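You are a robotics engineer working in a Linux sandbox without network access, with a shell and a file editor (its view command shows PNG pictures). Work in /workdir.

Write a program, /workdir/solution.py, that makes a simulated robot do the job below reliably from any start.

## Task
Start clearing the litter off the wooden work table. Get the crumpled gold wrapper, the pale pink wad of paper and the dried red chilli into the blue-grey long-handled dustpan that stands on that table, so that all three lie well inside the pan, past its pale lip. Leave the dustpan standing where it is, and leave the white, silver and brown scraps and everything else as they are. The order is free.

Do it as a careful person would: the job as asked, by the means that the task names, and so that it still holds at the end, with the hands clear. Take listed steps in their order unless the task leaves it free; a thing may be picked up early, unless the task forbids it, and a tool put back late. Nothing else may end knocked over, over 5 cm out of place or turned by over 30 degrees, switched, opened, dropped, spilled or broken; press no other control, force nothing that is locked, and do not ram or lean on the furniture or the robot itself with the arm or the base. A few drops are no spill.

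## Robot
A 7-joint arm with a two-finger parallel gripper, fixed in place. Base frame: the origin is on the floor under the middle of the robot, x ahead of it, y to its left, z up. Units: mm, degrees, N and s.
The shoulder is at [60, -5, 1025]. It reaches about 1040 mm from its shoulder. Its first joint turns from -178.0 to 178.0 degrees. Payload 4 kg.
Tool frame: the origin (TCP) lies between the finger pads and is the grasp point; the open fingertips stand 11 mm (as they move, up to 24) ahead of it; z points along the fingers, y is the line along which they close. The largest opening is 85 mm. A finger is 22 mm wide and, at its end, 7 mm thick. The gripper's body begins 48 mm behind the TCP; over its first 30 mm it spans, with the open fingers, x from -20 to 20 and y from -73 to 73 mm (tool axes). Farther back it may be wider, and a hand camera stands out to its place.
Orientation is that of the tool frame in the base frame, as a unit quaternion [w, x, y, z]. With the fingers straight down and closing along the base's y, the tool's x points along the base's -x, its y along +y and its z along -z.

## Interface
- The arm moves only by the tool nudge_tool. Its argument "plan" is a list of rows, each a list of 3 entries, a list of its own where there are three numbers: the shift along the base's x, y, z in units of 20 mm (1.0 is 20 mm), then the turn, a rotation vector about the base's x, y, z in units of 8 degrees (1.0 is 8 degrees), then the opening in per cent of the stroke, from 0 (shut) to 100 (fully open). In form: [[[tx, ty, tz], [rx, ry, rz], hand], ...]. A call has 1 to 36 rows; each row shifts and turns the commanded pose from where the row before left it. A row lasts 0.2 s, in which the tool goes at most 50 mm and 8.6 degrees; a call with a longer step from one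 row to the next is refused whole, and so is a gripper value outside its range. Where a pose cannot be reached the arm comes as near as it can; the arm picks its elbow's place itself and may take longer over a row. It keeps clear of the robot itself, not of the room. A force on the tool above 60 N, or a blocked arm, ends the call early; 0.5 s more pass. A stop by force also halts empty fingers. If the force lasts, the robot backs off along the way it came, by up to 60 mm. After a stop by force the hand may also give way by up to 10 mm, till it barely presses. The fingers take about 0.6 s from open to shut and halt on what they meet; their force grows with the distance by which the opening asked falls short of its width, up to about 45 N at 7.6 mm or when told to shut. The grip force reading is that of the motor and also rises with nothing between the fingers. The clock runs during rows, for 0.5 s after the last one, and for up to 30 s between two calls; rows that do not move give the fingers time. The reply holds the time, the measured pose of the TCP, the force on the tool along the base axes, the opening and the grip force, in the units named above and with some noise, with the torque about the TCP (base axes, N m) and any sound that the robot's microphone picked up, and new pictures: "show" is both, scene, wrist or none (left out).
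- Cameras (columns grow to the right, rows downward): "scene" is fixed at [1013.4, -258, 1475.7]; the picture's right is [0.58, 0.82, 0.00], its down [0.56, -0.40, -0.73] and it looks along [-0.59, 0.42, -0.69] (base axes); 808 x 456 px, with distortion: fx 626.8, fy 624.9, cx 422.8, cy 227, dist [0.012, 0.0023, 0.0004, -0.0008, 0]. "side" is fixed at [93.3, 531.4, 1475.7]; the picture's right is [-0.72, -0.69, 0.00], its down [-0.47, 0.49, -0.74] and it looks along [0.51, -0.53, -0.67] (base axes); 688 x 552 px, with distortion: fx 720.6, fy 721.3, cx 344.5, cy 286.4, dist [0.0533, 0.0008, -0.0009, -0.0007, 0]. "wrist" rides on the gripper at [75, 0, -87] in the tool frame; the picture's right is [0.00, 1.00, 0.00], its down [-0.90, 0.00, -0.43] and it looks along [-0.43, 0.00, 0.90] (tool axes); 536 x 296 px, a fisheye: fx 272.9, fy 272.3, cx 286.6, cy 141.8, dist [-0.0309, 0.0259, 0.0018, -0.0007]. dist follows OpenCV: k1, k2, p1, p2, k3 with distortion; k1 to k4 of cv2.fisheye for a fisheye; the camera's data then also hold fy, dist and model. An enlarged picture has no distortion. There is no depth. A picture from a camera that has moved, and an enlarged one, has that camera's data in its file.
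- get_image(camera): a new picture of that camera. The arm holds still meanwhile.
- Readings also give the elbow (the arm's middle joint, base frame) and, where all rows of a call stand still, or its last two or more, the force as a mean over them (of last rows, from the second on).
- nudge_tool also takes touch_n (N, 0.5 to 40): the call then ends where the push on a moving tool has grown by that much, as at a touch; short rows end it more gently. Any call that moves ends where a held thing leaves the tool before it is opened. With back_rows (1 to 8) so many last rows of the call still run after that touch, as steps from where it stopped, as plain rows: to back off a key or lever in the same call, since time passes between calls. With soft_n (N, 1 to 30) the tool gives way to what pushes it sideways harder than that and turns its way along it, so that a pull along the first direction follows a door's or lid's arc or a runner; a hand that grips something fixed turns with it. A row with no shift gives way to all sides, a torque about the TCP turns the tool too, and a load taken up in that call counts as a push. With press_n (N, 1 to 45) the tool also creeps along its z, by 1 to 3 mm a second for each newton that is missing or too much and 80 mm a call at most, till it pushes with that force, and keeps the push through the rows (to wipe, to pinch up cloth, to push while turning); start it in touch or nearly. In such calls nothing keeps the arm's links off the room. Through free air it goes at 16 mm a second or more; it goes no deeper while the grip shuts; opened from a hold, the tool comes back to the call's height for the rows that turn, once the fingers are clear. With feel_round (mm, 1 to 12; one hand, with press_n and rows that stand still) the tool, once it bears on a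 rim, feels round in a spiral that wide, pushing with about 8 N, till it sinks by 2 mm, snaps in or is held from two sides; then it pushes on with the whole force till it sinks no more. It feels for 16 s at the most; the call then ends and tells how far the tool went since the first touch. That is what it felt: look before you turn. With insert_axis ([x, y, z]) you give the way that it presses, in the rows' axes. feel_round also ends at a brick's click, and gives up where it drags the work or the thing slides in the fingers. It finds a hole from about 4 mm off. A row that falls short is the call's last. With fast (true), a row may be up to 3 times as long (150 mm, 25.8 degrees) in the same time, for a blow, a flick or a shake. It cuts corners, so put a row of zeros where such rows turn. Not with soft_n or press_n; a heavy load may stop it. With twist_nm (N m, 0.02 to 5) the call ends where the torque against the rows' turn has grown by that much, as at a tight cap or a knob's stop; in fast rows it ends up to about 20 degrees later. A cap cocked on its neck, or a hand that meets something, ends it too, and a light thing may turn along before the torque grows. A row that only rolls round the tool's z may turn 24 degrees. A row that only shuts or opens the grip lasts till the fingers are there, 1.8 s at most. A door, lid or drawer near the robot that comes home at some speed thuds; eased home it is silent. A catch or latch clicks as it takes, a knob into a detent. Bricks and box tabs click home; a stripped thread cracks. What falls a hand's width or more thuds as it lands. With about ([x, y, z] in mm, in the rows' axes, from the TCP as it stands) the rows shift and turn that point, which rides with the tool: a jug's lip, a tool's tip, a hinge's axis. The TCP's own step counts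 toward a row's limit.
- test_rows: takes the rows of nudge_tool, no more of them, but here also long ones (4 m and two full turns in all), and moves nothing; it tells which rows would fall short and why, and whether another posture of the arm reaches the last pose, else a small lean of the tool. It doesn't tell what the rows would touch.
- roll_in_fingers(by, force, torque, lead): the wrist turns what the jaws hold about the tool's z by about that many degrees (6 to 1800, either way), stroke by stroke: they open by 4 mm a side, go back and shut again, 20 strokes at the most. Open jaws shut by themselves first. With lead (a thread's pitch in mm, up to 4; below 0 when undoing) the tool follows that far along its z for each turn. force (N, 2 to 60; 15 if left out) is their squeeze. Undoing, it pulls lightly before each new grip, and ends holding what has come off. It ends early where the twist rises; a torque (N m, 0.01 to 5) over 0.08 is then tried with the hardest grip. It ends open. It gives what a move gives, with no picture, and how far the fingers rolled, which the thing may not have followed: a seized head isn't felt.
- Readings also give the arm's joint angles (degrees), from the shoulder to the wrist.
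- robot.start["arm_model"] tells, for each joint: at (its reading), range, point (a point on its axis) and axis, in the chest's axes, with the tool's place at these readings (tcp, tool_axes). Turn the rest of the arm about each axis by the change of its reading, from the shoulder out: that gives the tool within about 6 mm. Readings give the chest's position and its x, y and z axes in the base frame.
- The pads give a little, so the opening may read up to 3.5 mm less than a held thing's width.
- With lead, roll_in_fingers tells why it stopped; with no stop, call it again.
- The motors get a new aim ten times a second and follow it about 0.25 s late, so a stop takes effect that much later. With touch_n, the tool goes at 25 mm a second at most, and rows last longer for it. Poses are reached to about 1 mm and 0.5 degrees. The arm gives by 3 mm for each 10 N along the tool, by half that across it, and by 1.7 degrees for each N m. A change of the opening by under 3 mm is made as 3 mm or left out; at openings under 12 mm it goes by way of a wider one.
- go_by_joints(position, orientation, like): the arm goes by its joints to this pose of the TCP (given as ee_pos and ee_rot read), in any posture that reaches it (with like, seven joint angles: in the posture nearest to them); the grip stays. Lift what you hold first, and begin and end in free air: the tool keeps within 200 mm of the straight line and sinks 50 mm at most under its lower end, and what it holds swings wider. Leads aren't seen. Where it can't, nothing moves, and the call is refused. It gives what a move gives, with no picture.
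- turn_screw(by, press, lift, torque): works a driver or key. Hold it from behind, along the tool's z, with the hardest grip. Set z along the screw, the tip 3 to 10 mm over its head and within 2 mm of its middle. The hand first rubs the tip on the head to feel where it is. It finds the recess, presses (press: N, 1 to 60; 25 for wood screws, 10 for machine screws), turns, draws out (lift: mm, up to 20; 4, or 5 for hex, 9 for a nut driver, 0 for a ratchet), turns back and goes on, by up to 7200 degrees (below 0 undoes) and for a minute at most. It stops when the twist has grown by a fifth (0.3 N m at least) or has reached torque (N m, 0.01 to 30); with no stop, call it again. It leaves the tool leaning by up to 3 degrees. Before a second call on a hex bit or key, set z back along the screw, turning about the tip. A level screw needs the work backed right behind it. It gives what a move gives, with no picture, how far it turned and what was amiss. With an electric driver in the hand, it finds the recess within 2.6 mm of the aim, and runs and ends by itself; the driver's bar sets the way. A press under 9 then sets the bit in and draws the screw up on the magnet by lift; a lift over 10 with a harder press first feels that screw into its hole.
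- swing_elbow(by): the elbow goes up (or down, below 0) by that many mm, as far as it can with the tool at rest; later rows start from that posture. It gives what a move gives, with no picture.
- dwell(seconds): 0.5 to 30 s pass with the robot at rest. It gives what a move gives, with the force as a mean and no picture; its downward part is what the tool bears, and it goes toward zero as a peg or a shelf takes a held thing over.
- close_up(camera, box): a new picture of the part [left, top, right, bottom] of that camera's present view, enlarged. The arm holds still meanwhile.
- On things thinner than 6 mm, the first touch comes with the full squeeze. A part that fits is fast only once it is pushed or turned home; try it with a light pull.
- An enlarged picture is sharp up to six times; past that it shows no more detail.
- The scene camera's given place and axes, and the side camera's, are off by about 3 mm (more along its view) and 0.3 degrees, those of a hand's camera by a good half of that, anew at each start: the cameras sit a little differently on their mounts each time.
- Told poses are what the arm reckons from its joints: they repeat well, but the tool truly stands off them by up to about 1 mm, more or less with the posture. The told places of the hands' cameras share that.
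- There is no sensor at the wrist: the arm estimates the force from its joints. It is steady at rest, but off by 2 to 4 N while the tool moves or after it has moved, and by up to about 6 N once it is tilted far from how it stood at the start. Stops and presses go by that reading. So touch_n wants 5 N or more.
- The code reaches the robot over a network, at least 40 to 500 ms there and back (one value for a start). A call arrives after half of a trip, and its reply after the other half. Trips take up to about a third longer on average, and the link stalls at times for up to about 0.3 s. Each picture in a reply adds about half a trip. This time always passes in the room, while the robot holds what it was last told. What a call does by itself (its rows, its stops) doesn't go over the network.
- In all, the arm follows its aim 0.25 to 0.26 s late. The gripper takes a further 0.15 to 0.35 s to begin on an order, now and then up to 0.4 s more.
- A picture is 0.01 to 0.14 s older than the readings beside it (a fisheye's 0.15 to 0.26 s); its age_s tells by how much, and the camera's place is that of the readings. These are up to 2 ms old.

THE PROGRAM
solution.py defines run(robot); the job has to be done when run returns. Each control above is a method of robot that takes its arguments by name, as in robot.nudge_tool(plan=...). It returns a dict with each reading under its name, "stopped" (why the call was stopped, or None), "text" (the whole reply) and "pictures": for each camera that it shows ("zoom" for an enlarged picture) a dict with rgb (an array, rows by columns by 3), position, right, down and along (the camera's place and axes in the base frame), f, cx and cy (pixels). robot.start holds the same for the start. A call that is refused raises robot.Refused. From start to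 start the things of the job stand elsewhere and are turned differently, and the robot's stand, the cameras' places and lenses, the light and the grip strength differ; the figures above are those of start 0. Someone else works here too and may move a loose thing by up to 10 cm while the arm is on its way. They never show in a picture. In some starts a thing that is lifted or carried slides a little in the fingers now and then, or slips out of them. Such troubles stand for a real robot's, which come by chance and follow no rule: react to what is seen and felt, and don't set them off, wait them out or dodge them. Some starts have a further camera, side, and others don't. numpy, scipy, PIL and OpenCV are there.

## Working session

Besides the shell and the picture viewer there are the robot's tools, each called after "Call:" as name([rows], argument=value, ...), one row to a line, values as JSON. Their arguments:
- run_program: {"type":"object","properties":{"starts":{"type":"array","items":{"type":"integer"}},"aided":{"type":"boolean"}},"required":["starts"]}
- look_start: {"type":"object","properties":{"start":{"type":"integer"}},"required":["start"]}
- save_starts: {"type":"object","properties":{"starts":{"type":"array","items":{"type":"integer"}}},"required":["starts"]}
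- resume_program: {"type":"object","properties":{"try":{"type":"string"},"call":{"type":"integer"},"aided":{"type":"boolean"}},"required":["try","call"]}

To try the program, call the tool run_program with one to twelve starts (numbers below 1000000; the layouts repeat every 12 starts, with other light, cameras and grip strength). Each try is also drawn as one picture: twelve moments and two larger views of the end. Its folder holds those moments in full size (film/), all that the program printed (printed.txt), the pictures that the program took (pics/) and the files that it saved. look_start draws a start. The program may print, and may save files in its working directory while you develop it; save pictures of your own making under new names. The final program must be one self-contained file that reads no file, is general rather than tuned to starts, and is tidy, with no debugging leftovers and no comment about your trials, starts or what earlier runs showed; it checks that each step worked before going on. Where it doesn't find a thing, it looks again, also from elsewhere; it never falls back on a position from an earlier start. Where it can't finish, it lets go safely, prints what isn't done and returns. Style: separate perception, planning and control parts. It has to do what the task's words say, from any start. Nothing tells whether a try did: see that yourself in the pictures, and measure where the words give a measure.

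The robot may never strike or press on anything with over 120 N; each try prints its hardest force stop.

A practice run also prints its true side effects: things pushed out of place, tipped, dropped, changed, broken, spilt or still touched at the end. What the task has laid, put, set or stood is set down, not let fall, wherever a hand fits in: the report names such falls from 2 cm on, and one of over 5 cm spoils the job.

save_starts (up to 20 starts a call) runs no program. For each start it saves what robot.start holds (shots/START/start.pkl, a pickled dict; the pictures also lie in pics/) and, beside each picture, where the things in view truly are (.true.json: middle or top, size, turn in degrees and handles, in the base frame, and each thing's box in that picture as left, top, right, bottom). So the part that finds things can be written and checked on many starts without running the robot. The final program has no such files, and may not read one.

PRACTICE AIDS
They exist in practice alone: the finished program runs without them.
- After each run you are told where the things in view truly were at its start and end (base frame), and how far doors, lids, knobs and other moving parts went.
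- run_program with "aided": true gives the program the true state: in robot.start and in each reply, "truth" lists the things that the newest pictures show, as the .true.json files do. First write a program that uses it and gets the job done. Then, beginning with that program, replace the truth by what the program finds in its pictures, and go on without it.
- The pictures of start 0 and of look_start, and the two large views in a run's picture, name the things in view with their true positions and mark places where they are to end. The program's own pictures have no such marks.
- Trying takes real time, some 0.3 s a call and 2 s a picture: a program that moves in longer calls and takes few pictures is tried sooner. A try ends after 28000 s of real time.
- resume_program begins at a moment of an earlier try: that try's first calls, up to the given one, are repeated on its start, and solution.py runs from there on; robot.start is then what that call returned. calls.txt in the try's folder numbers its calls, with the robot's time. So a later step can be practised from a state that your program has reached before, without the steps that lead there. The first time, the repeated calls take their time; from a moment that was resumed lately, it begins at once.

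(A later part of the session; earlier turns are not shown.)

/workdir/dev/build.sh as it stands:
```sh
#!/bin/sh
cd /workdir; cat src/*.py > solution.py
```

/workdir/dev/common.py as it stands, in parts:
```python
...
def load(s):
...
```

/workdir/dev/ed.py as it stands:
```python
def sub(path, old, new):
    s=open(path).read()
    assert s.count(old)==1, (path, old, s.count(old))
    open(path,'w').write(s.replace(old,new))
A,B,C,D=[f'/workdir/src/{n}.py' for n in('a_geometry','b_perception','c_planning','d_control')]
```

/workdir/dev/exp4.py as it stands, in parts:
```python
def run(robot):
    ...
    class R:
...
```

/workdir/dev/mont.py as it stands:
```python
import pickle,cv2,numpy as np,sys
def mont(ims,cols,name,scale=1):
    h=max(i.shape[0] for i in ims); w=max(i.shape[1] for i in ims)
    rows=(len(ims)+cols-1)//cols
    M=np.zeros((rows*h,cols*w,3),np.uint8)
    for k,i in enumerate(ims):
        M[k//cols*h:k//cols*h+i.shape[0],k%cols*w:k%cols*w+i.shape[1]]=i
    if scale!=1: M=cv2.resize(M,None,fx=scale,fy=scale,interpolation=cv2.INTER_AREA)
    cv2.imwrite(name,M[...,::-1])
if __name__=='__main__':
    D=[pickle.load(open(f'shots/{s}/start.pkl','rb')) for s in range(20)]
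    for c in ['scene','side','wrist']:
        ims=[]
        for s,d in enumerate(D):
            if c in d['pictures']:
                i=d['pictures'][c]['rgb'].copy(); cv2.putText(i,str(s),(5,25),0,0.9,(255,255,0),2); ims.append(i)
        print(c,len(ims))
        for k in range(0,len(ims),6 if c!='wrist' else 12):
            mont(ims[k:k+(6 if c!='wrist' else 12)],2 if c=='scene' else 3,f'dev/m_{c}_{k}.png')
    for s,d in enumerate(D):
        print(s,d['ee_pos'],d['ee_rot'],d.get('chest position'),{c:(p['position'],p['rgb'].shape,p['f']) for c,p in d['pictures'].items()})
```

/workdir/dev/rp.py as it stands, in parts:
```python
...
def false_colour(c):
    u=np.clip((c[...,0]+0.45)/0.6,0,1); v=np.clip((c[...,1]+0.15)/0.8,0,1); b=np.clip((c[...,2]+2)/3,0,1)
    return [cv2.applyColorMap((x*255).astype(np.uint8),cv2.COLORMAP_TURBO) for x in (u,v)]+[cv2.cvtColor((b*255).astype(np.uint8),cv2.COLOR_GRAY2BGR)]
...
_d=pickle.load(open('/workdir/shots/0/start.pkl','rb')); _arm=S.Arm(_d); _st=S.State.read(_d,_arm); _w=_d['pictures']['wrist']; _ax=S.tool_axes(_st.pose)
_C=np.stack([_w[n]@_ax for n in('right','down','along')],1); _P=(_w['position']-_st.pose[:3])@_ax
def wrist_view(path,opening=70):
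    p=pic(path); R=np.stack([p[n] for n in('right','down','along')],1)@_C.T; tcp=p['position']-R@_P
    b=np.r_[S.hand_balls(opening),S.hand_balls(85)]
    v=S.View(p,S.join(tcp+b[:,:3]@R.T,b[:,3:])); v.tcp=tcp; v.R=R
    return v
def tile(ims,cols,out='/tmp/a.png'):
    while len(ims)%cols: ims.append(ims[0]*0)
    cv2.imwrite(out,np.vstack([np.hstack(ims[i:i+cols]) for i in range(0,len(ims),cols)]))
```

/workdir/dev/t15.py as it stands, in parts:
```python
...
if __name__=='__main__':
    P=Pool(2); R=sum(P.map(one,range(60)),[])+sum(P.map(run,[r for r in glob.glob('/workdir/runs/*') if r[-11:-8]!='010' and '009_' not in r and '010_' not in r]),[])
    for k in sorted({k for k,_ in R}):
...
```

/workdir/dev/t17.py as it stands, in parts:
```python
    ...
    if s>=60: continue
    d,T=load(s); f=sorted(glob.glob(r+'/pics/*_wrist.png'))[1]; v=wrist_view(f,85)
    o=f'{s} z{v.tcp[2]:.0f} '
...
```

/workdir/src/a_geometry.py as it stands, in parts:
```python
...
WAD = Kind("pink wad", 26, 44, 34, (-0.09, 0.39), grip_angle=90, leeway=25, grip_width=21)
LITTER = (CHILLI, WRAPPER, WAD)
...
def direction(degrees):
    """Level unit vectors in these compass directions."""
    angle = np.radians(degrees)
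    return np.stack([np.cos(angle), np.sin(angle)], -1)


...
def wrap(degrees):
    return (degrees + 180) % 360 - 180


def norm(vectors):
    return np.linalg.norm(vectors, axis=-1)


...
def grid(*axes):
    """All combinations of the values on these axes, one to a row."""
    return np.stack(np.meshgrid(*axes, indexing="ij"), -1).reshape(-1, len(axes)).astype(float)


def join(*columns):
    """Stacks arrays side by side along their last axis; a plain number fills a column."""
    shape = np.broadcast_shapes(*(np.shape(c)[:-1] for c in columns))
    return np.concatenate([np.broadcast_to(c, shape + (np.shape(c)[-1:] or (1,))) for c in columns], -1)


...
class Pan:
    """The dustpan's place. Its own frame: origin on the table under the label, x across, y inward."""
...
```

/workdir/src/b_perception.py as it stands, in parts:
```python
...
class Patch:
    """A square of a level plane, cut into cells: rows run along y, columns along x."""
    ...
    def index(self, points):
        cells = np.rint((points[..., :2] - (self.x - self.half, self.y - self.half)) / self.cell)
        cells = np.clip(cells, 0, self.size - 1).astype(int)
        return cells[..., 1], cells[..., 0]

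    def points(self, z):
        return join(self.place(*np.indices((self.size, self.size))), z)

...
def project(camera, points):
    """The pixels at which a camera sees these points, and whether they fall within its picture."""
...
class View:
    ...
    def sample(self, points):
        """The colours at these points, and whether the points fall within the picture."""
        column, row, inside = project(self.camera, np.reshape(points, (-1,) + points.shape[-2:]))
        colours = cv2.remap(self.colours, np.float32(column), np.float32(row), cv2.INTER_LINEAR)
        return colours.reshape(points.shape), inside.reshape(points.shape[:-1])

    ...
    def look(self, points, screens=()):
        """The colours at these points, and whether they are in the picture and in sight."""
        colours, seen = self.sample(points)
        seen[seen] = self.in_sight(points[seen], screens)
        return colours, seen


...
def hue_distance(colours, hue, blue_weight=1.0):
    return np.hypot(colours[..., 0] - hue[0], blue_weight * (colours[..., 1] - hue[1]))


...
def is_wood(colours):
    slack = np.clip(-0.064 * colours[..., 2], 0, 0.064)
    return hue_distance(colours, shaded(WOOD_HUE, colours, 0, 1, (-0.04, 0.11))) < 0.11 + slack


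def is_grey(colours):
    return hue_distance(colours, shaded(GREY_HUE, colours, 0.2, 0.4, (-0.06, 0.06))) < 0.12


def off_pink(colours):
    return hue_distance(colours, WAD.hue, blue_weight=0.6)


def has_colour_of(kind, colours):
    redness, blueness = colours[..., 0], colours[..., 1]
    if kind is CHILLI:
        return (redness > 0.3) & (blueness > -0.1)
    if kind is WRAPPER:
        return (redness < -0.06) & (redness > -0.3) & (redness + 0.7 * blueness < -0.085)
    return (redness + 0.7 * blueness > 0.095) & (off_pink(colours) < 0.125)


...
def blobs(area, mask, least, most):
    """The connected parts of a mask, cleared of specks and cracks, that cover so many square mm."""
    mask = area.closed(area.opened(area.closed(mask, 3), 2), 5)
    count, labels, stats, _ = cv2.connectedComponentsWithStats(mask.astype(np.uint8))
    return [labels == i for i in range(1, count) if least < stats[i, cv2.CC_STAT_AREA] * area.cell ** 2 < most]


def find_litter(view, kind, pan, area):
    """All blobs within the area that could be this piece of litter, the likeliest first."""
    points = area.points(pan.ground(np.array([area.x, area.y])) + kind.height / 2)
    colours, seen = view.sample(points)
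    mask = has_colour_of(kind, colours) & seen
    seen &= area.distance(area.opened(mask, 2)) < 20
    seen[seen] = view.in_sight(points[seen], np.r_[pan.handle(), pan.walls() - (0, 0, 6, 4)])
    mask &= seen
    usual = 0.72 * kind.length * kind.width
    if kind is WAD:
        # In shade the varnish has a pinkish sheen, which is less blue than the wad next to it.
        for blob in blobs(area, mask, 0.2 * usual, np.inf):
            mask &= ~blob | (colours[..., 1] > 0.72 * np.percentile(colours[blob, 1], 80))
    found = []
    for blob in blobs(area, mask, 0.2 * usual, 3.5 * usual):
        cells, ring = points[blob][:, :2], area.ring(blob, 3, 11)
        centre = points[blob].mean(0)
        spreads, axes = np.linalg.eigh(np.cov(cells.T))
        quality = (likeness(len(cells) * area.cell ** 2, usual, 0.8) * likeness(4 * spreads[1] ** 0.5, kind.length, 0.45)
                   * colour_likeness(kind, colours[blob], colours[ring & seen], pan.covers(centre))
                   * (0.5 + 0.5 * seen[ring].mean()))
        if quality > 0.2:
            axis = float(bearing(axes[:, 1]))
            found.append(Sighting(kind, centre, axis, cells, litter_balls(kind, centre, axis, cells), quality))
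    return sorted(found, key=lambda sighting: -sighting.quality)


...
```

View /tmp/a.png

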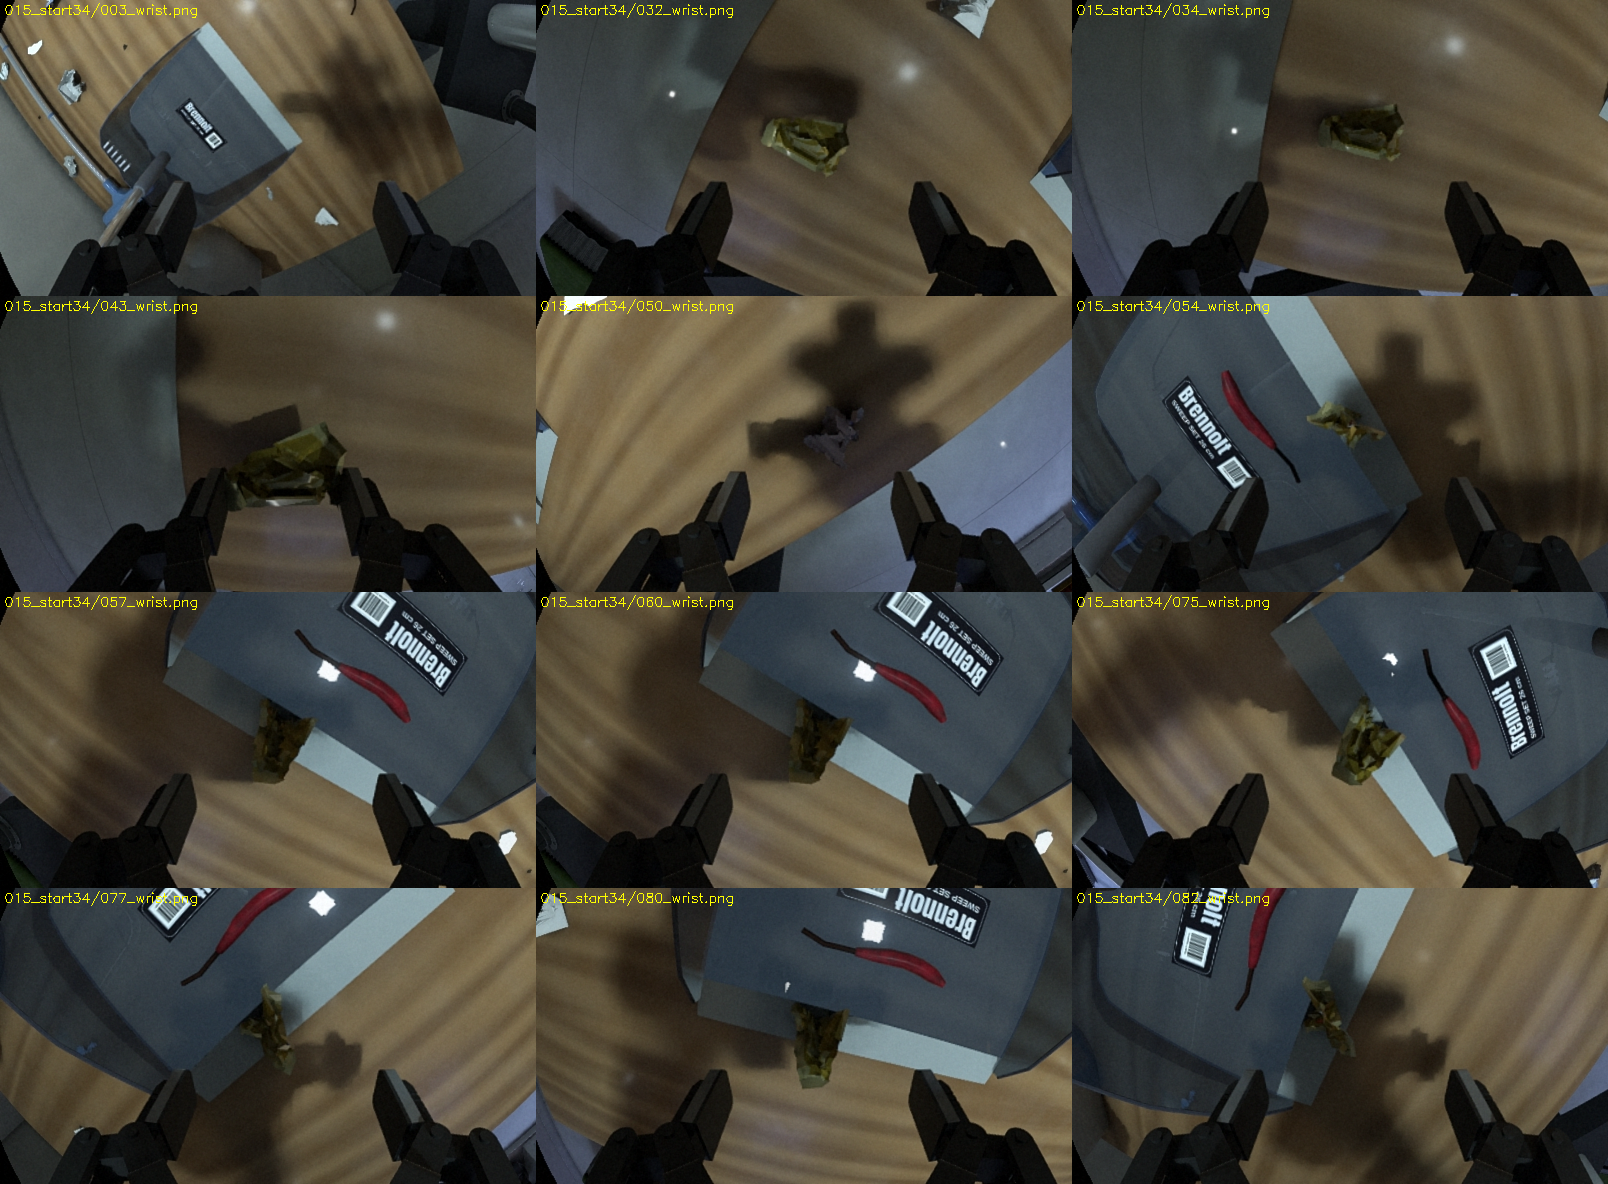

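```bash
cd /workdir; sh dev/build.sh; cat > dev/t19.py <<'E'
from rp import *
np.set_printoptions(precision=2,suppress=True,linewidth=200)
# usage: t19.py kind run n,n,n
kind={'wad':S.WAD,'wrap':S.WRAPPER,'chilli':S.CHILLI}[sys.argv[1]]
pan=S.Pan(*eval(sys.argv[4])) if len(sys.argv)>4 else S.Pan(5000,5000,780,0); ims=[]
orig=S.colour_likeness; log=[]
def cl(kind,inside,around,in_pan):
    r=orig(kind,inside,around,in_pan)
    if len(around)>=10:
        c=np.median(inside,0); log.append((r,f"n{len(inside)} like{r:.2f} col{c} around{np.median(around,0)} contrast{np.median(S.hue_distance(around,c))/S.hue_distance(np.array(kind.hue),S.GREY_HUE if in_pan else S.WOOD_HUE):.2f} ground{np.mean(S.is_wood(around)|S.is_grey(around)):.2f} off{S.off_pink(c):.3f} light,dark{np.percentile(inside[:,2],[85,30])}"))
    return r
S.colour_likeness=cl
for n in sys.argv[3].split(','):
    f=f'/workdir/runs/{sys.argv[2]}/pics/{int(n):03d}_wrist.png'
    v=wrist_view(f,70); c=v.tcp+v.R[:,2]*85; log.clear()
    F=S.find_litter(v,kind,pan,S.Patch(*c[:2],70,1.2))
    print(n,[(x.centre.round(),round(x.quality,2)) for x in F],*[l[1] for l in log],sep='\n   ')
    area=S.Patch(*c[:2],60,0.5); pts=area.points(780+kind.height/2); cc,rr,_=S.project(v.camera,pts)
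    rgb=cv2.remap(v.camera['rgb'],np.float32(cc),np.float32(rr),cv2.INTER_CUBIC)[...,::-1]
    print('   raw centre',rgb[110:130,110:130].reshape(-1,3).mean(0)[::-1])
    rgb=np.clip((rgb/255.)**0.55*255,0,255).astype(np.uint8).copy()
    col,seen=v.sample(pts); m=S.has_colour_of(kind,col)
    ims+=[rgb,*false_colour(col),cv2.cvtColor(np.uint8(m*255),cv2.COLOR_GRAY2BGR)]
tile(ims,5)
E
python3 dev/t19.py wad 015_start34 50,64; python3 dev/t19.py wrap 015_start34 34,57,60,77,80 "(639,322,780,315)"; cp /tmp/a.png /tmp/b.png;  python3 dev/t19.py wad 015_start34 50 >/dev/null; python3 -c "
import cv2,numpy as np
cv2.imwrite('/tmp/a.png',np.vstack([cv2.imread('/tmp/a.png'),cv2.imread('/tmp/b.png')[:241*2]]))"
```

```text
50
   []
   n1563 like0.46 col[-0.02  0.34 -0.83] around[ 0.01  0.19 -0.9 ] contrast0.48 ground0.85 off0.077 light,dark[-0.71 -0.93]
   raw centre [14.28 11.71 10.5 ]
64
   []
   n1265 like0.94 col[-0.03  0.37 -0.85] around[ 0.01  0.18 -0.91] contrast0.58 ground0.84 off0.059 light,dark[-0.71 -0.97]
   raw centre [16.61 13.38 11.32]
34
   [(array([233., 418., 792.]), np.float64(0.75))]
   n655 like1.00 col[-0.1  -0.16 -0.55] around[ 0.01 -0.   -0.27] contrast1.41 ground0.69 off0.330 light,dark[-0.04 -0.74]
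   raw centre [30.98 30.32 17.87]
57
   []
   raw centre [17.89 14.9   5.75]
60
   []
   raw centre [17.01 14.82  5.73]
77
   [(array([535., 281., 795.]), np.float64(0.21))]
   n324 like1.00 col[-0.1  -0.21 -0.9 ] around[-0.3   0.34 -0.48] contrast1.20 ground0.62 off0.361 light,dark[-0.35 -1.18]
   raw centre [48.13 51.87 47.66]
80
   [(array([516., 263., 795.]), np.float64(0.78))]
   n881 like1.00 col[-0.11 -0.27 -0.74] around[-0.03  0.06 -0.29] contrast2.25 ground0.74 off0.394 light,dark[-0.12 -1.12]
   raw centre [12.74 12.02  5.86]
```

View /tmp/a.png

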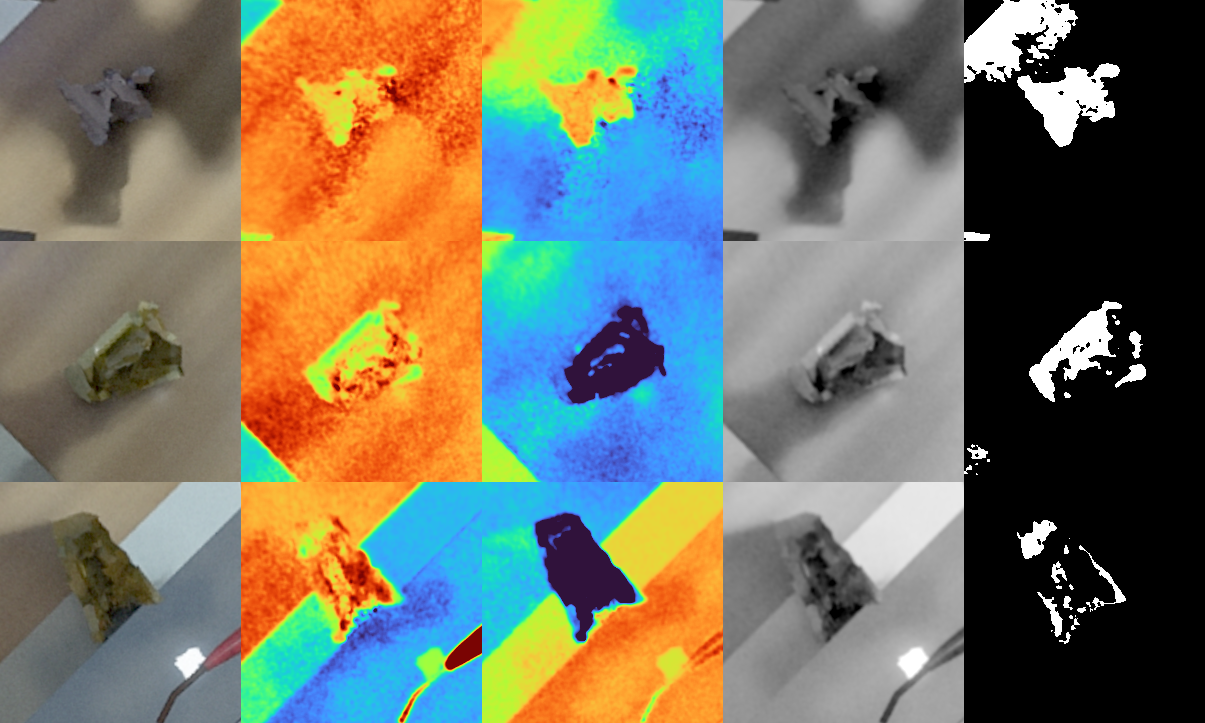

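```bash
cd /workdir; cat dev/t_perc.py; sed -n 44,54p src/b_perception.py; ls runs | tr '\n' ' '; du -sh runs; df -h /workdir | tail -1
```

```text
import sys,time; sys.path.insert(0,'/workdir/dev')
from common import *
import solution as S
from multiprocessing import Pool
np.set_printoptions(precision=1,suppress=True,linewidth=200)
N={S.CHILLI:'dried chilli',S.WRAPPER:'toffee wrapper',S.WAD:'paper wad'}
def one(s):
    d,T=load(s); arm=S.Arm(d); st=S.State.read(d,arm); tp=S.Pan(*T['pan']['top'][:2],780,T['pan']['yaw'])
    out=[]
    V={c:S.View(d['pictures'][c],st.balls(arm)) for c in ['scene','side','wrist']}
    for c,v in V.items():
        for k in S.LITTER:
            F=[f for f in S.find_litter(v,k,tp,S.workspace(2.5)) if np.linalg.norm(f.centre[:2]-arm.shoulder[:2])<950]
            if N[k] not in T: continue
            tc=np.array(T[N[k]]['centre'],float)
            vis=v.look(tc+S.grid([-20,0,20],[-20,0,20],[0]),tp.handle())[1].mean()
            e=[np.linalg.norm(f.centre[:2]-tc[:2]) for f in F]
            q=max([f.quality for x,f in zip(e,F) if x<30],default=0)
            out.append((s,c,k.name,vis,q,min(e,default=99),[(tp.local(f.centre).round().tolist(),round(float(f.quality),2)) for x,f in zip(e,F) if x>=30]))
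    return out
if __name__=='__main__':
    R=sum(Pool(2).map(one,eval(sys.argv[1])),[])
    for k in S.LITTER:
        for c in ['scene','side','wrist']:
            r=[x for x in R if x[1]==c and x[2]==k.name and x[3]>0.99]
            print(k.name,c,len(r),'q pct',np.percentile([x[4] for x in r],[0,10,50])*100,'err',np.percentile([x[5] for x in r if x[4]>0],[50,100]),'weak',[(x[0],round(float(x[4]),2)) for x in r if x[4]<0.5])
    print('FP',[(x[0],x[1],x[2][:5],x[6]) for x in R if x[6]])

    def ring(self, mask, near, far):
        distance = self.distance(mask)
        return (distance > near) & (distance < far)


def workspace(cell):
    return Patch(300, 0, 1000, cell)


def project(camera, points):
004_start0 005_start0 006_start0 007_start0 008_start1 008_start11 008_start2 008_start7 009_start11 010_start23 011_start12 011_start25 012_start3 012_start4 012_start5 012_start6 013_start10 013_start13 013_start14 013_start19 013_start8 013_start9 014_start23 014_start35 015_start24 015_start26 015_start27 015_start28 015_start29 015_start30 015_start31 015_start32 015_start33 015_start34 015_start37 015_start47 016_start11 016_start23 016_start35 016_start47 017_start17 017_start29 017_start41 017_start5 858M	runs
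/dev/vda        252G  2.6G   79G   4% /
```

```bash
cd /workdir; cat > dev/reg.py <<'E'
"""regression on recorded close looks at untouched pieces"""
from rp import *
from common import load
from multiprocessing import Pool
import os
np.set_printoptions(precision=1,suppress=True,linewidth=200)
N={S.CHILLI:'dried chilli',S.WRAPPER:'toffee wrapper',S.WAD:'paper wad'}
TR={}
for s in range(60):
    T=load(s)[1]; TR.setdefault(s%12,{}).update(T)
def items(run):
    s=int(run.split('start')[1]); T=TR[s%12]; out=[]; state={}
    for f in sorted(glob.glob(run+'/pics/*_wrist.png')):
        j=json.load(open(f[:-4]+'.json')); R=np.stack([j[n] for n in('right','down','along')],1)@rp_C.T; tcp=np.array(j['position'])-R@rp_P
        c=tcp+R[:,2]*85
        for i,k in enumerate(S.LITTER):
            t=T[N[k]]; near=S.norm(c[:2]-t['centre'][:2])<35
            if near and 864<tcp[2]<895 and (state.get(i)!='done' or (s==34 and i==2)): state[i]='on'; out.append((f,i,s))
            elif state.get(i)=='on': state[i]='done'
    return out
import rp; rp_C,rp_P=rp._C,rp._P
def one(it):
    f,i,s=it; k=S.LITTER[i]; T=TR[s%12]; t=T[N[k]]; pan=S.Pan(*T['pan']['top'][:2],780,T['pan']['yaw'])
    v=wrist_view(f,[45,85,62][i]); c=v.tcp+v.R[:,2]*85
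    F=S.find_litter(v,k,pan,S.Patch(*c[:2],180,1.2))
    if not F: return it,None
    o=S.direction([t['yaw'],t['yaw']+90])@(F[0].centre[:2]-t['centre'][:2])
    area=S.Patch(*t['centre'][:2],50,0.6); pts=area.points(780+k.height/2); cc,rr,_=S.project(v.camera,pts)
    rgb=cv2.remap(v.camera['rgb'],np.float32(cc),np.float32(rr),cv2.INTER_CUBIC)[...,::-1]
    rgb=np.clip((rgb/255.)**0.55*255,0,255).astype(np.uint8).copy()
    m=np.zeros(rgb.shape[:2],np.uint8); m[area.index(F[0].cells)]=1; m=cv2.morphologyEx(m,cv2.MORPH_CLOSE,np.ones((4,4)))
    cv2.drawContours(rgb,cv2.findContours(m,cv2.RETR_EXTERNAL,cv2.CHAIN_APPROX_NONE)[0],-1,(0,255,0),1)
    cv2.putText(rgb,f"{f.split('/')[3][1:].replace('start','')} {f[-13:-10]} q{F[0].quality:.2f}",(2,12),0,0.4,(0,255,255),1)
    return it,(*o,S.wrap(2*(F[0].axis-t['yaw']))/2,F[0].quality,len(F[0].cells)*1.44,len(F),rgb)
if __name__=='__main__':
    runs=[r for r in sorted(glob.glob('/workdir/runs/*')) if int(r.split('/')[-1][:3]) not in (9,10,11,14,16,17)]
    I=[it for r in runs for it in items(r) if str(it[1]) in sys.argv[1]]
    R=Pool(2).map(one,I); ims=[]
    for i,k in enumerate(S.LITTER):
        r=[x for x in R if x[0][1]==i]
        if not r: continue
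        A=np.array([x[1][:6] for x in r if x[1]]); med=np.median(A,0)
        print(k.name,len(r),'missed',[x[0][0][14:] for x in r if not x[1]])
        for p in (0,5,50,95,100): print('  ',p,np.percentile(A*[1,1,1,100,1,1],p,axis=0))
        bad=sorted([x for x in r if x[1]],key=lambda x:-(S.norm((np.array(x[1][:3])-med[:3])*(1,1,0.5))+10*(1-x[1][3])))
        ims+=[x[1][6] for x in bad[:8]]
    tile(ims,8)
E
cd dev; time python3 reg.py 012
```

```text
dried red chilli 54 missed []
   0 [-23.2  -2.5   3.1  96.  567.4   1. ]
   5 [-21.9  -1.5   3.2  97.9 590.8   1. ]
   50 [-18.5   0.2   4.5  99.5 640.8   1. ]
   95 [-15.1   2.7   6.6 100.  687.9   1. ]
   100 [-14.2   3.1   7.  100.  708.5   1. ]
gold wrapper 50 missed []
   0 [ -4.6 -10.7  -1.7  72.7 917.3   1. ]
   5 [  -4.3   -8.9    5.4   77.2 1088.4    1. ]
   50 [  -0.6   -6.2   14.4   98.4 1519.9    1. ]
   95 [   4.5   -0.4   23.7   99.8 1671.     1. ]
   100 [   5.7    0.2   31.    99.9 1697.8    1. ]
pink wad 60 missed ['015_start34/pics/050_wrist.png', '015_start34/pics/064_wrist.png', '015_start34/pics/067_wrist.png', '015_start34/pics/132_wrist.png', '015_start34/pics/135_wrist.png']
   0 [ -2.8  -3.5 -39.8  47.9 721.4   1. ]
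   5 [ -0.7  -2.6 -21.   74.4 805.1   1. ]
   50 [  2.2   0.3  -5.9  97.1 915.8   1. ]
   95 [   4.5    3.7   -0.5   99.3 1094.7    1. ]
   100 [   5.7    4.5    7.4   99.9 1245.6    1. ]
real	0m5.842s
user	0m9.150s
sys	0m0.983s
```

View /tmp/a.png

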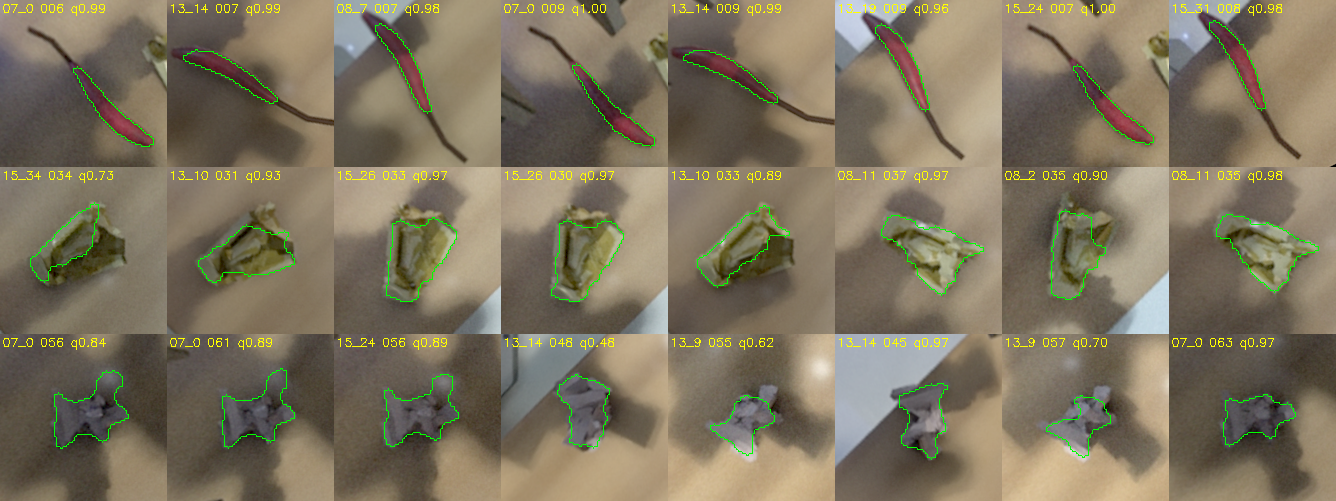

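```bash
cd /workdir/dev; cat > t20.py <<'E'
from reg import *
import matplotlib
E
cat > t20.py <<'E'
from reg import *
runs=[r for r in sorted(glob.glob('/workdir/runs/*')) if int(r.split('/')[-1][:3]) not in (9,10,11,14,16,17)]
ims=[]
for kind in (1,2):
    I=[it for r in runs for it in items(r) if it[1]==kind]
    Hs=[np.zeros((300,300)) for _ in range(2)]
    for f,i,s in I:
        k=S.LITTER[i]; t=TR[s%12][N[k]]; v=wrist_view(f,85)
        loc=S.grid(np.arange(-80,80,1.),np.arange(-80,80,1.)); p=S.join(t['centre'][:2]+loc@S.direction([t['yaw'],t['yaw']+90]),792)
        col,seen=v.look(p)
        if kind==1: ins=(abs(loc[:,0])<20)&(abs(loc[:,1]+6)<9)
        else: ins=(abs(loc[:,0]-2)<12)&(abs(loc[:,1])<7)
        out=(S.norm(loc)>42)&seen
        for H,m in zip(Hs,(ins,out)):
            H+=np.histogram2d(col[m,1],col[m,0],300,[[-0.7,0.8],[-0.6,0.9]])[0]/m.sum()
    im=np.zeros((300,300,3),np.uint8)
    im[...,1]=np.clip(np.log(1+Hs[0]*3000)*50,0,255); im[...,2]=np.clip(np.log(1+Hs[1]*30000)*30,0,255)
    im=cv2.resize(im[::-1,:200],None,fx=3,fy=3,interpolation=cv2.INTER_NEAREST)
    for x in np.arange(-0.6,0.4,0.1): cv2.line(im,(int((x+.6)*600),0),(int((x+.6)*600),900),(90,90,90),1); cv2.putText(im,f'{x:.1f}',(int((x+.6)*600),12),0,0.4,(255,255,255))
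    for y in np.arange(-0.7,0.8,0.1): cv2.line(im,(0,int((0.8-y)*600)),(600,int((0.8-y)*600)),(90,90,90),1); cv2.putText(im,f'{y:.1f}',(0,int((0.8-y)*600)),0,0.4,(255,255,255))
    ims.append(im)
tile(ims,2)
E
python3 t20.py
```

```text
(no output)
```

View /tmp/a.png

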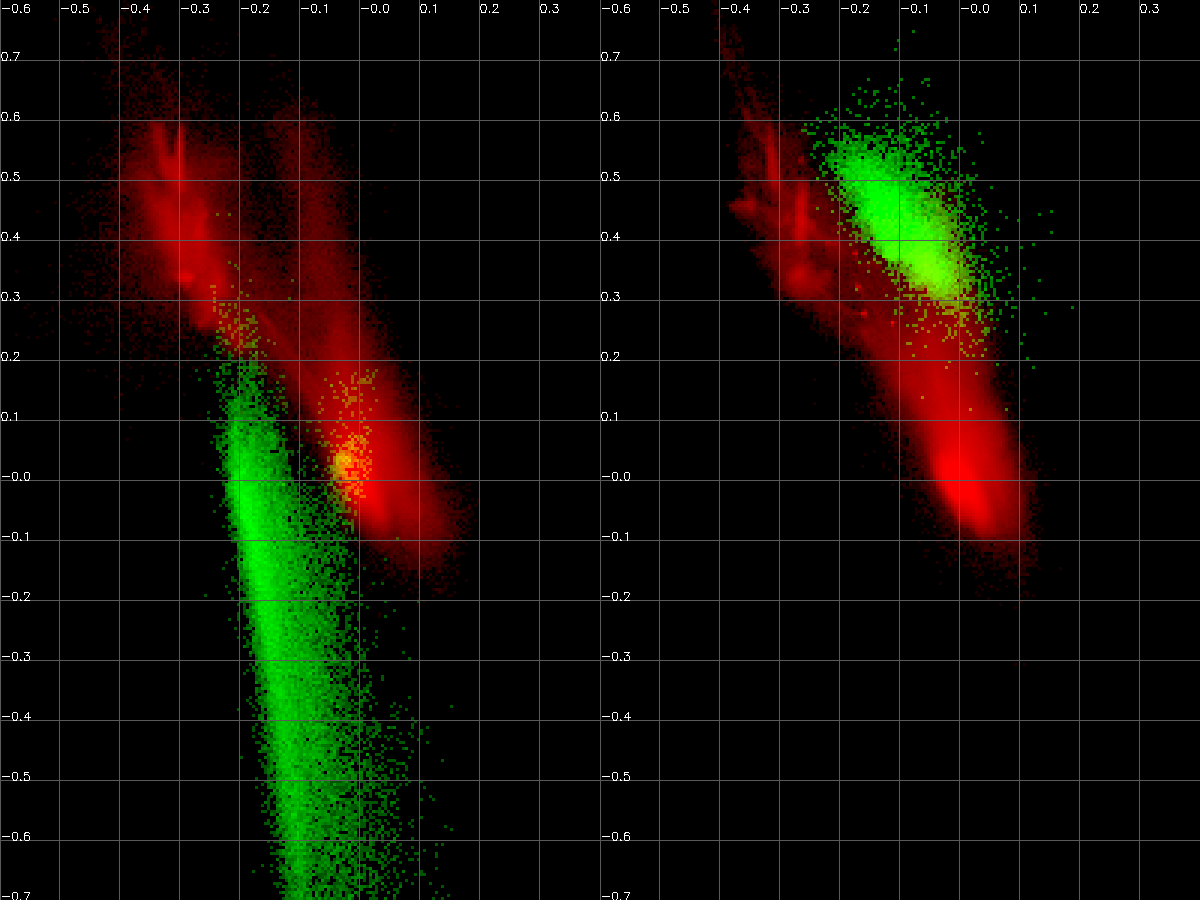

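```bash
cd /workdir/dev; python3 t_perc.py "range(60)" > /tmp/perc_old.txt; cp -r /workdir/src /tmp/src_v3; python3 - <<'E'
from ed import *
sub(B,"""        return (redness < -0.06) & (redness > -0.3) & (redness + 0.7 * blueness < -0.085)
""","""        return (abs(redness + 0.05) < 0.25) & (redness + 0.7 * blueness < -0.085) & ((redness < -0.06) | (blueness < -0.2))
""")
sub(B,"""    if kind is WAD:
        # In shade the varnish has a pinkish sheen, which is less blue than the wad next to it.
        for blob in blobs(area, mask, 0.2 * usual, np.inf):
            mask &= ~blob | (colours[..., 1] > 0.72 * np.percentile(colours[blob, 1], 80))
    found = []
    for blob in blobs(area, mask, 0.2 * usual, 3.5 * usual):
""","""    # In shade the varnish has a pinkish sheen, which is less blue than the wad next to it.
    masks = [mask & (colours[..., 1] > least) for least in (0.23, 0.28, 0.33, 0.38)] if kind is WAD else [mask]
    found = []
    for blob in (blob for mask in masks for blob in blobs(area, mask, 0.2 * usual, 3.5 * usual)):
""")
sub(B,"""    return sorted(found, key=lambda sighting: -sighting.quality)
""","""    found.sort(key=lambda sighting: -sighting.quality)
    return [one for i, one in enumerate(found) if all(norm(one.centre - other.centre) > 30 for other in found[:i])]
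""")
E
sh build.sh; python3 reg.py 12; python3 t_perc.py "range(60)" > /tmp/perc_new.txt; cat /tmp/perc_old.txt /tmp/perc_new.txt
```

```text
gold wrapper 50 missed []
   0 [  -3.9   -9.8    3.4   93.8 1317.6    1. ]
   5 [  -2.7   -8.9    4.9   95.1 1377.     1. ]
   50 [   1.3   -5.5   12.    99.3 1625.     1. ]
   95 [   4.9   -0.6   15.7   99.9 1833.8    1. ]
   100 [   5.4    0.8   16.8  100.  1864.8    1. ]
pink wad 60 missed []
   0 [ -0.6  -3.4 -28.   65.9 816.5   1. ]
   5 [ -0.3  -2.5 -15.4  93.5 866.6   1. ]
   50 [  2.4  -0.1  -4.3  97.9 987.8   1. ]
   95 [   5.5    2.6    8.9   99.6 1072.9    1. ]
   100 [   6.5    3.8   11.5   99.9 1146.2    1. ]
dried red chilli scene 60 q pct [ 0.  79.3 92.2] err [19.2 28.3] weak [(12, 0.0)]
dried red chilli side 60 q pct [68.5 80.8 95.2] err [19.  25.7] weak []
dried red chilli wrist 42 q pct [86.9 92.3 97.8] err [20.1 26. ] weak []
gold wrapper scene 60 q pct [50.8 92.  97.6] err [ 7.9 24.6] weak []
gold wrapper side 60 q pct [46.4 93.8 98.3] err [ 8.  25.1] weak [(45, 0.46)]
gold wrapper wrist 22 q pct [90.  94.5 98.3] err [ 7.8 15.6] weak []
pink wad scene 59 q pct [48.8 89.9 96.6] err [ 5.  12.8] weak [(14, 0.49)]
pink wad side 60 q pct [75.5 87.4 95.4] err [ 5.5 17.2] weak []
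pink wad wrist 24 q pct [89.3 91.7 96.9] err [4.7 8.8] weak []
FP [(8, 'scene', 'gold ', [([-251.0, -1260.0], 0.49), ([-209.0, -1542.0], 0.47), ([-206.0, -1265.0], 0.32), ([-207.0, -1365.0], 0.24)]), (12, 'scene', 'dried', [([26.0, -247.0], 0.84)]), (13, 'side', 'pink ', [([410.0, 90.0], 0.38)]), (14, 'scene', 'pink ', [([409.0, -1314.0], 0.25)]), (22, 'scene', 'gold ', [([-265.0, -839.0], 0.31), ([-255.0, -890.0], 0.26)]), (31, 'wrist', 'pink ', [([1.0, 132.0], 0.25)]), (41, 'scene', 'pink ', [([400.0, 69.0], 0.22)]), (41, 'wrist', 'dried', [([185.0, -132.0], 0.64)]), (47, 'side', 'gold ', [([-417.0, -506.0], 0.49)]), (52, 'scene', 'gold ', [([133.0, -1487.0], 0.74), ([121.0, -1422.0], 0.44), ([-13.0, -1198.0], 0.22)]), (55, 'wrist', 'pink ', [([1.0, 132.0], 0.38)])]
dried red chilli scene 60 q pct [ 0.  79.3 92.2] err [19.2 28.3] weak [(12, 0.0)]
dried red chilli side 60 q pct [68.5 80.8 95.2] err [19.  25.7] weak []
dried red chilli wrist 42 q pct [86.9 92.3 97.8] err [20.1 26. ] weak []
gold wrapper scene 60 q pct [63.3 86.3 95.8] err [ 8.2 23.6] weak []
gold wrapper side 60 q pct [76.8 89.5 96. ] err [ 8.6 26. ] weak []
gold wrapper wrist 22 q pct [89.3 90.4 97.3] err [ 8.6 15.4] weak []
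pink wad scene 59 q pct [52.2 92.  97.5] err [ 5.2 13.5] weak []
pink wad side 60 q pct [81.4 92.  97.1] err [ 5.9 18.4] weak []
pink wad wrist 24 q pct [89.5 93.3 97.6] err [4.6 8.8] weak []
FP [(3, 'scene', 'pink ', [([-75.0, 171.0], 0.2)]), (3, 'side', 'pink ', [([-250.0, -417.0], 0.24)]), (8, 'scene', 'gold ', [([-251.0, -1260.0], 0.49), ([-209.0, -1542.0], 0.47), ([-206.0, -1265.0], 0.32), ([-207.0, -1365.0], 0.24)]), (12, 'scene', 'dried', [([26.0, -247.0], 0.84)]), (12, 'side', 'pink ', [([401.0, 79.0], 0.46)]), (13, 'side', 'pink ', [([410.0, 90.0], 0.38)]), (14, 'scene', 'pink ', [([409.0, -1312.0], 0.32)]), (22, 'scene', 'gold ', [([-265.0, -839.0], 0.31), ([-255.0, -890.0], 0.26)]), (31, 'wrist', 'pink ', [([1.0, 132.0], 0.25)]), (36, 'side', 'pink ', [([413.0, 98.0], 0.27)]), (41, 'scene', 'pink ', [([401.0, 71.0], 0.34)]), (41, 'wrist', 'dried', [([185.0, -132.0], 0.64)]), (45, 'wrist', 'pink ', [([647.0, -369.0], 0.23)]), (46, 'scene', 'pink ', [([29.0, -1544.0], 0.2)]), (47, 'side', 'gold ', [([-417.0, -506.0], 0.49)]), (52, 'scene', 'gold ', [([133.0, -1487.0], 0.74), ([121.0, -1422.0], 0.44), ([-13.0, -1198.0], 0.22)]), (55, 'wrist', 'pink ', [([1.0, 131.0], 0.42)]), (57, 'side', 'pink ', [([-399.0, -351.0], 0.51)])]
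```

View /tmp/a.png

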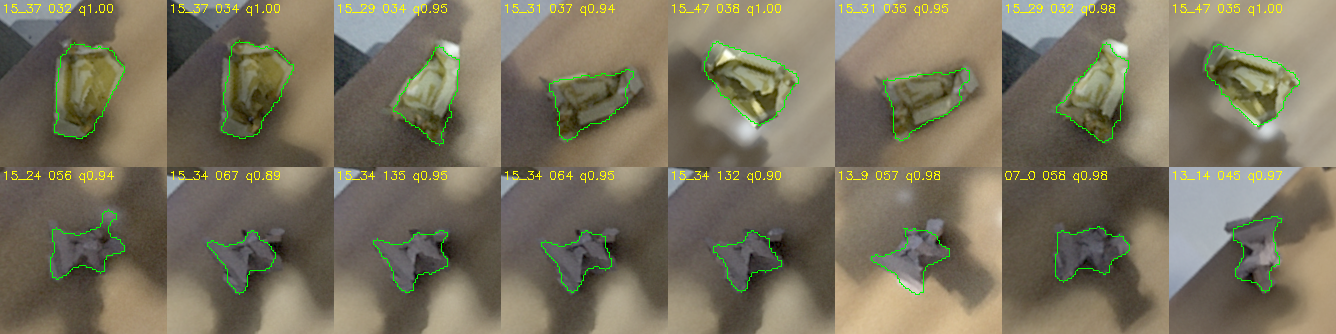

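```bash
cd /workdir; grep -E '^(track|pan|drop|SETB|grip)' runs/015_start33/dbg.txt | cut -c1-140; cat dev/t17.py; echo; cat runs/01[235]*/dbg.txt | grep '^track' | awk '{print $(NF-2), $(NF-1)}' | sort -n | awk '{b=int($1*20)/20; n[b]++; if($2>m[b])m[b]=$2} END{for(k in n)print k,n[k],m[k]}' | sort -n
```

```text
pan [602.  355.9 784.5 314.8] 0.94
track scene [596.3 364.1 784.5 315. ] 0.94 10 False
grip 13.9 [631.2 138.1 806.4  28.    6.6  -2.3]
track scene [593.9 364.8 780.4 315.5] 0.95 14 False
track side [634.6 330.7 780.4 317.2] 0.8 48 True
track side [673.8 291.1 780.4 317.1] 0.71 56 True
drop [  0. -48.] [ 0.6 -1.8 15.2  0.1  0.2  0.1] 13.9 [ 27.2  59.8  12.9  49.7 -13.3  76.5 -65.9]
grip 59.2 [112.3 354.1 799.5   4.8  -0.2   0.3]
track scene [598.5 356.4 780.2 318.1] 0.95 102 True
track side [610.  352.5 780.2 317.3] 0.77 15 False
drop [36.  0.] [-0.4 -0.2  0.7 -0.   0.1  0.4] 57.6 [ 23.1  56.2 -14.5  63.7  12.9  54.8 -19. ]
track side [608.1 353.8 780.2 317.4] 0.75 12 False
grip 22.3 [ 711.6 -177.6  805.3  -51.1   -0.     0.3]
track scene [598.3 356.7 780.4 318.1] 0.96 0 False
track scene [599.4 355.6 780.4 318.4] 0.92 2 False
drop [-36.  12.] [ 0.1 -0.2 -0.4 -0.3  0.4  0.1] 22.1 [ 34.   54.2  -4.5  65.5   3.1  53.7 -64.9]
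pan [606.5 350.9 780.4 317.1] 0.78
track scene [599.2 354.7 780.4 318.9] 0.86 14 False
grip 12.0 [622.5 255.4 812.7  81.5 -11.8  17.2]
track side [612.6 348.6 780.  318.3] 0.84 10 False
track scene [600.2 354.6 780.  318.8] 0.9 13 False
drop [-12. -48.] [-0.4  0.5 -5.9  0.4 -0.8  0.3] 11.5 [ 17.3  53.4 -34.3  74.8  36.9  58.1  79.5]
pan [606.8 350.4 780.  318.5] 0.89
from rp import *
sys.path.insert(0,'/tmp'); import sol_old as O
from common import load
np.set_printoptions(precision=0,suppress=True,linewidth=200)
ims=[]
for r in sorted(glob.glob('/workdir/runs/01[2-9]*')+glob.glob('/workdir/runs/008*')):
    s=int(r.split('start')[1])
    if s>=60: continue
    d,T=load(s); f=sorted(glob.glob(r+'/pics/*_wrist.png'))[1]; v=wrist_view(f,85)
    o=f'{s} z{v.tcp[2]:.0f} '
    for M in (O,S):
        tp=M.Pan(*T['pan']['top'][:2],780,T['pan']['yaw'])
        p,m=M.fit_pan(v,M.replace(tp,x=tp.x+4,table=775),True); o+=f'| {m:.2f} h{p.table-780:+.0f} {tp.local(np.array([p.x,p.y]))}'
        p,m=M.fit_pan(v,M.replace(tp,x=tp.x+4)); o+=f' fixed {tp.local(np.array([p.x,p.y]))} {S.wrap(p.yaw-tp.yaw):.1f}'
    print(o)
    pts=tp.to_base(S.pan_outline()); g=S.pan_features(v.sample(pts)[0])[1]; c,rr,ok=S.project(v.camera,pts)
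    im=np.clip((v.camera['rgb'][...,::-1]/255.)**0.7*255,0,255).astype(np.uint8).copy()
    for a,b,gg,k in zip(c,rr,g,ok):
        if k: cv2.circle(im,(int(round(a)),int(round(b))),1,(0,255,0) if gg>0.6 else (0,0,255),-1)
    cv2.putText(im,str(s),(4,14),0,0.5,(0,255,255),1); ims.append(im[:250,70:470])
tile(ims[:16],4)

0.65 8 14
0.7 11 56
0.75 23 23
0.8 24 48
0.85 37 37
0.9 75 21
0.95 6 102
```

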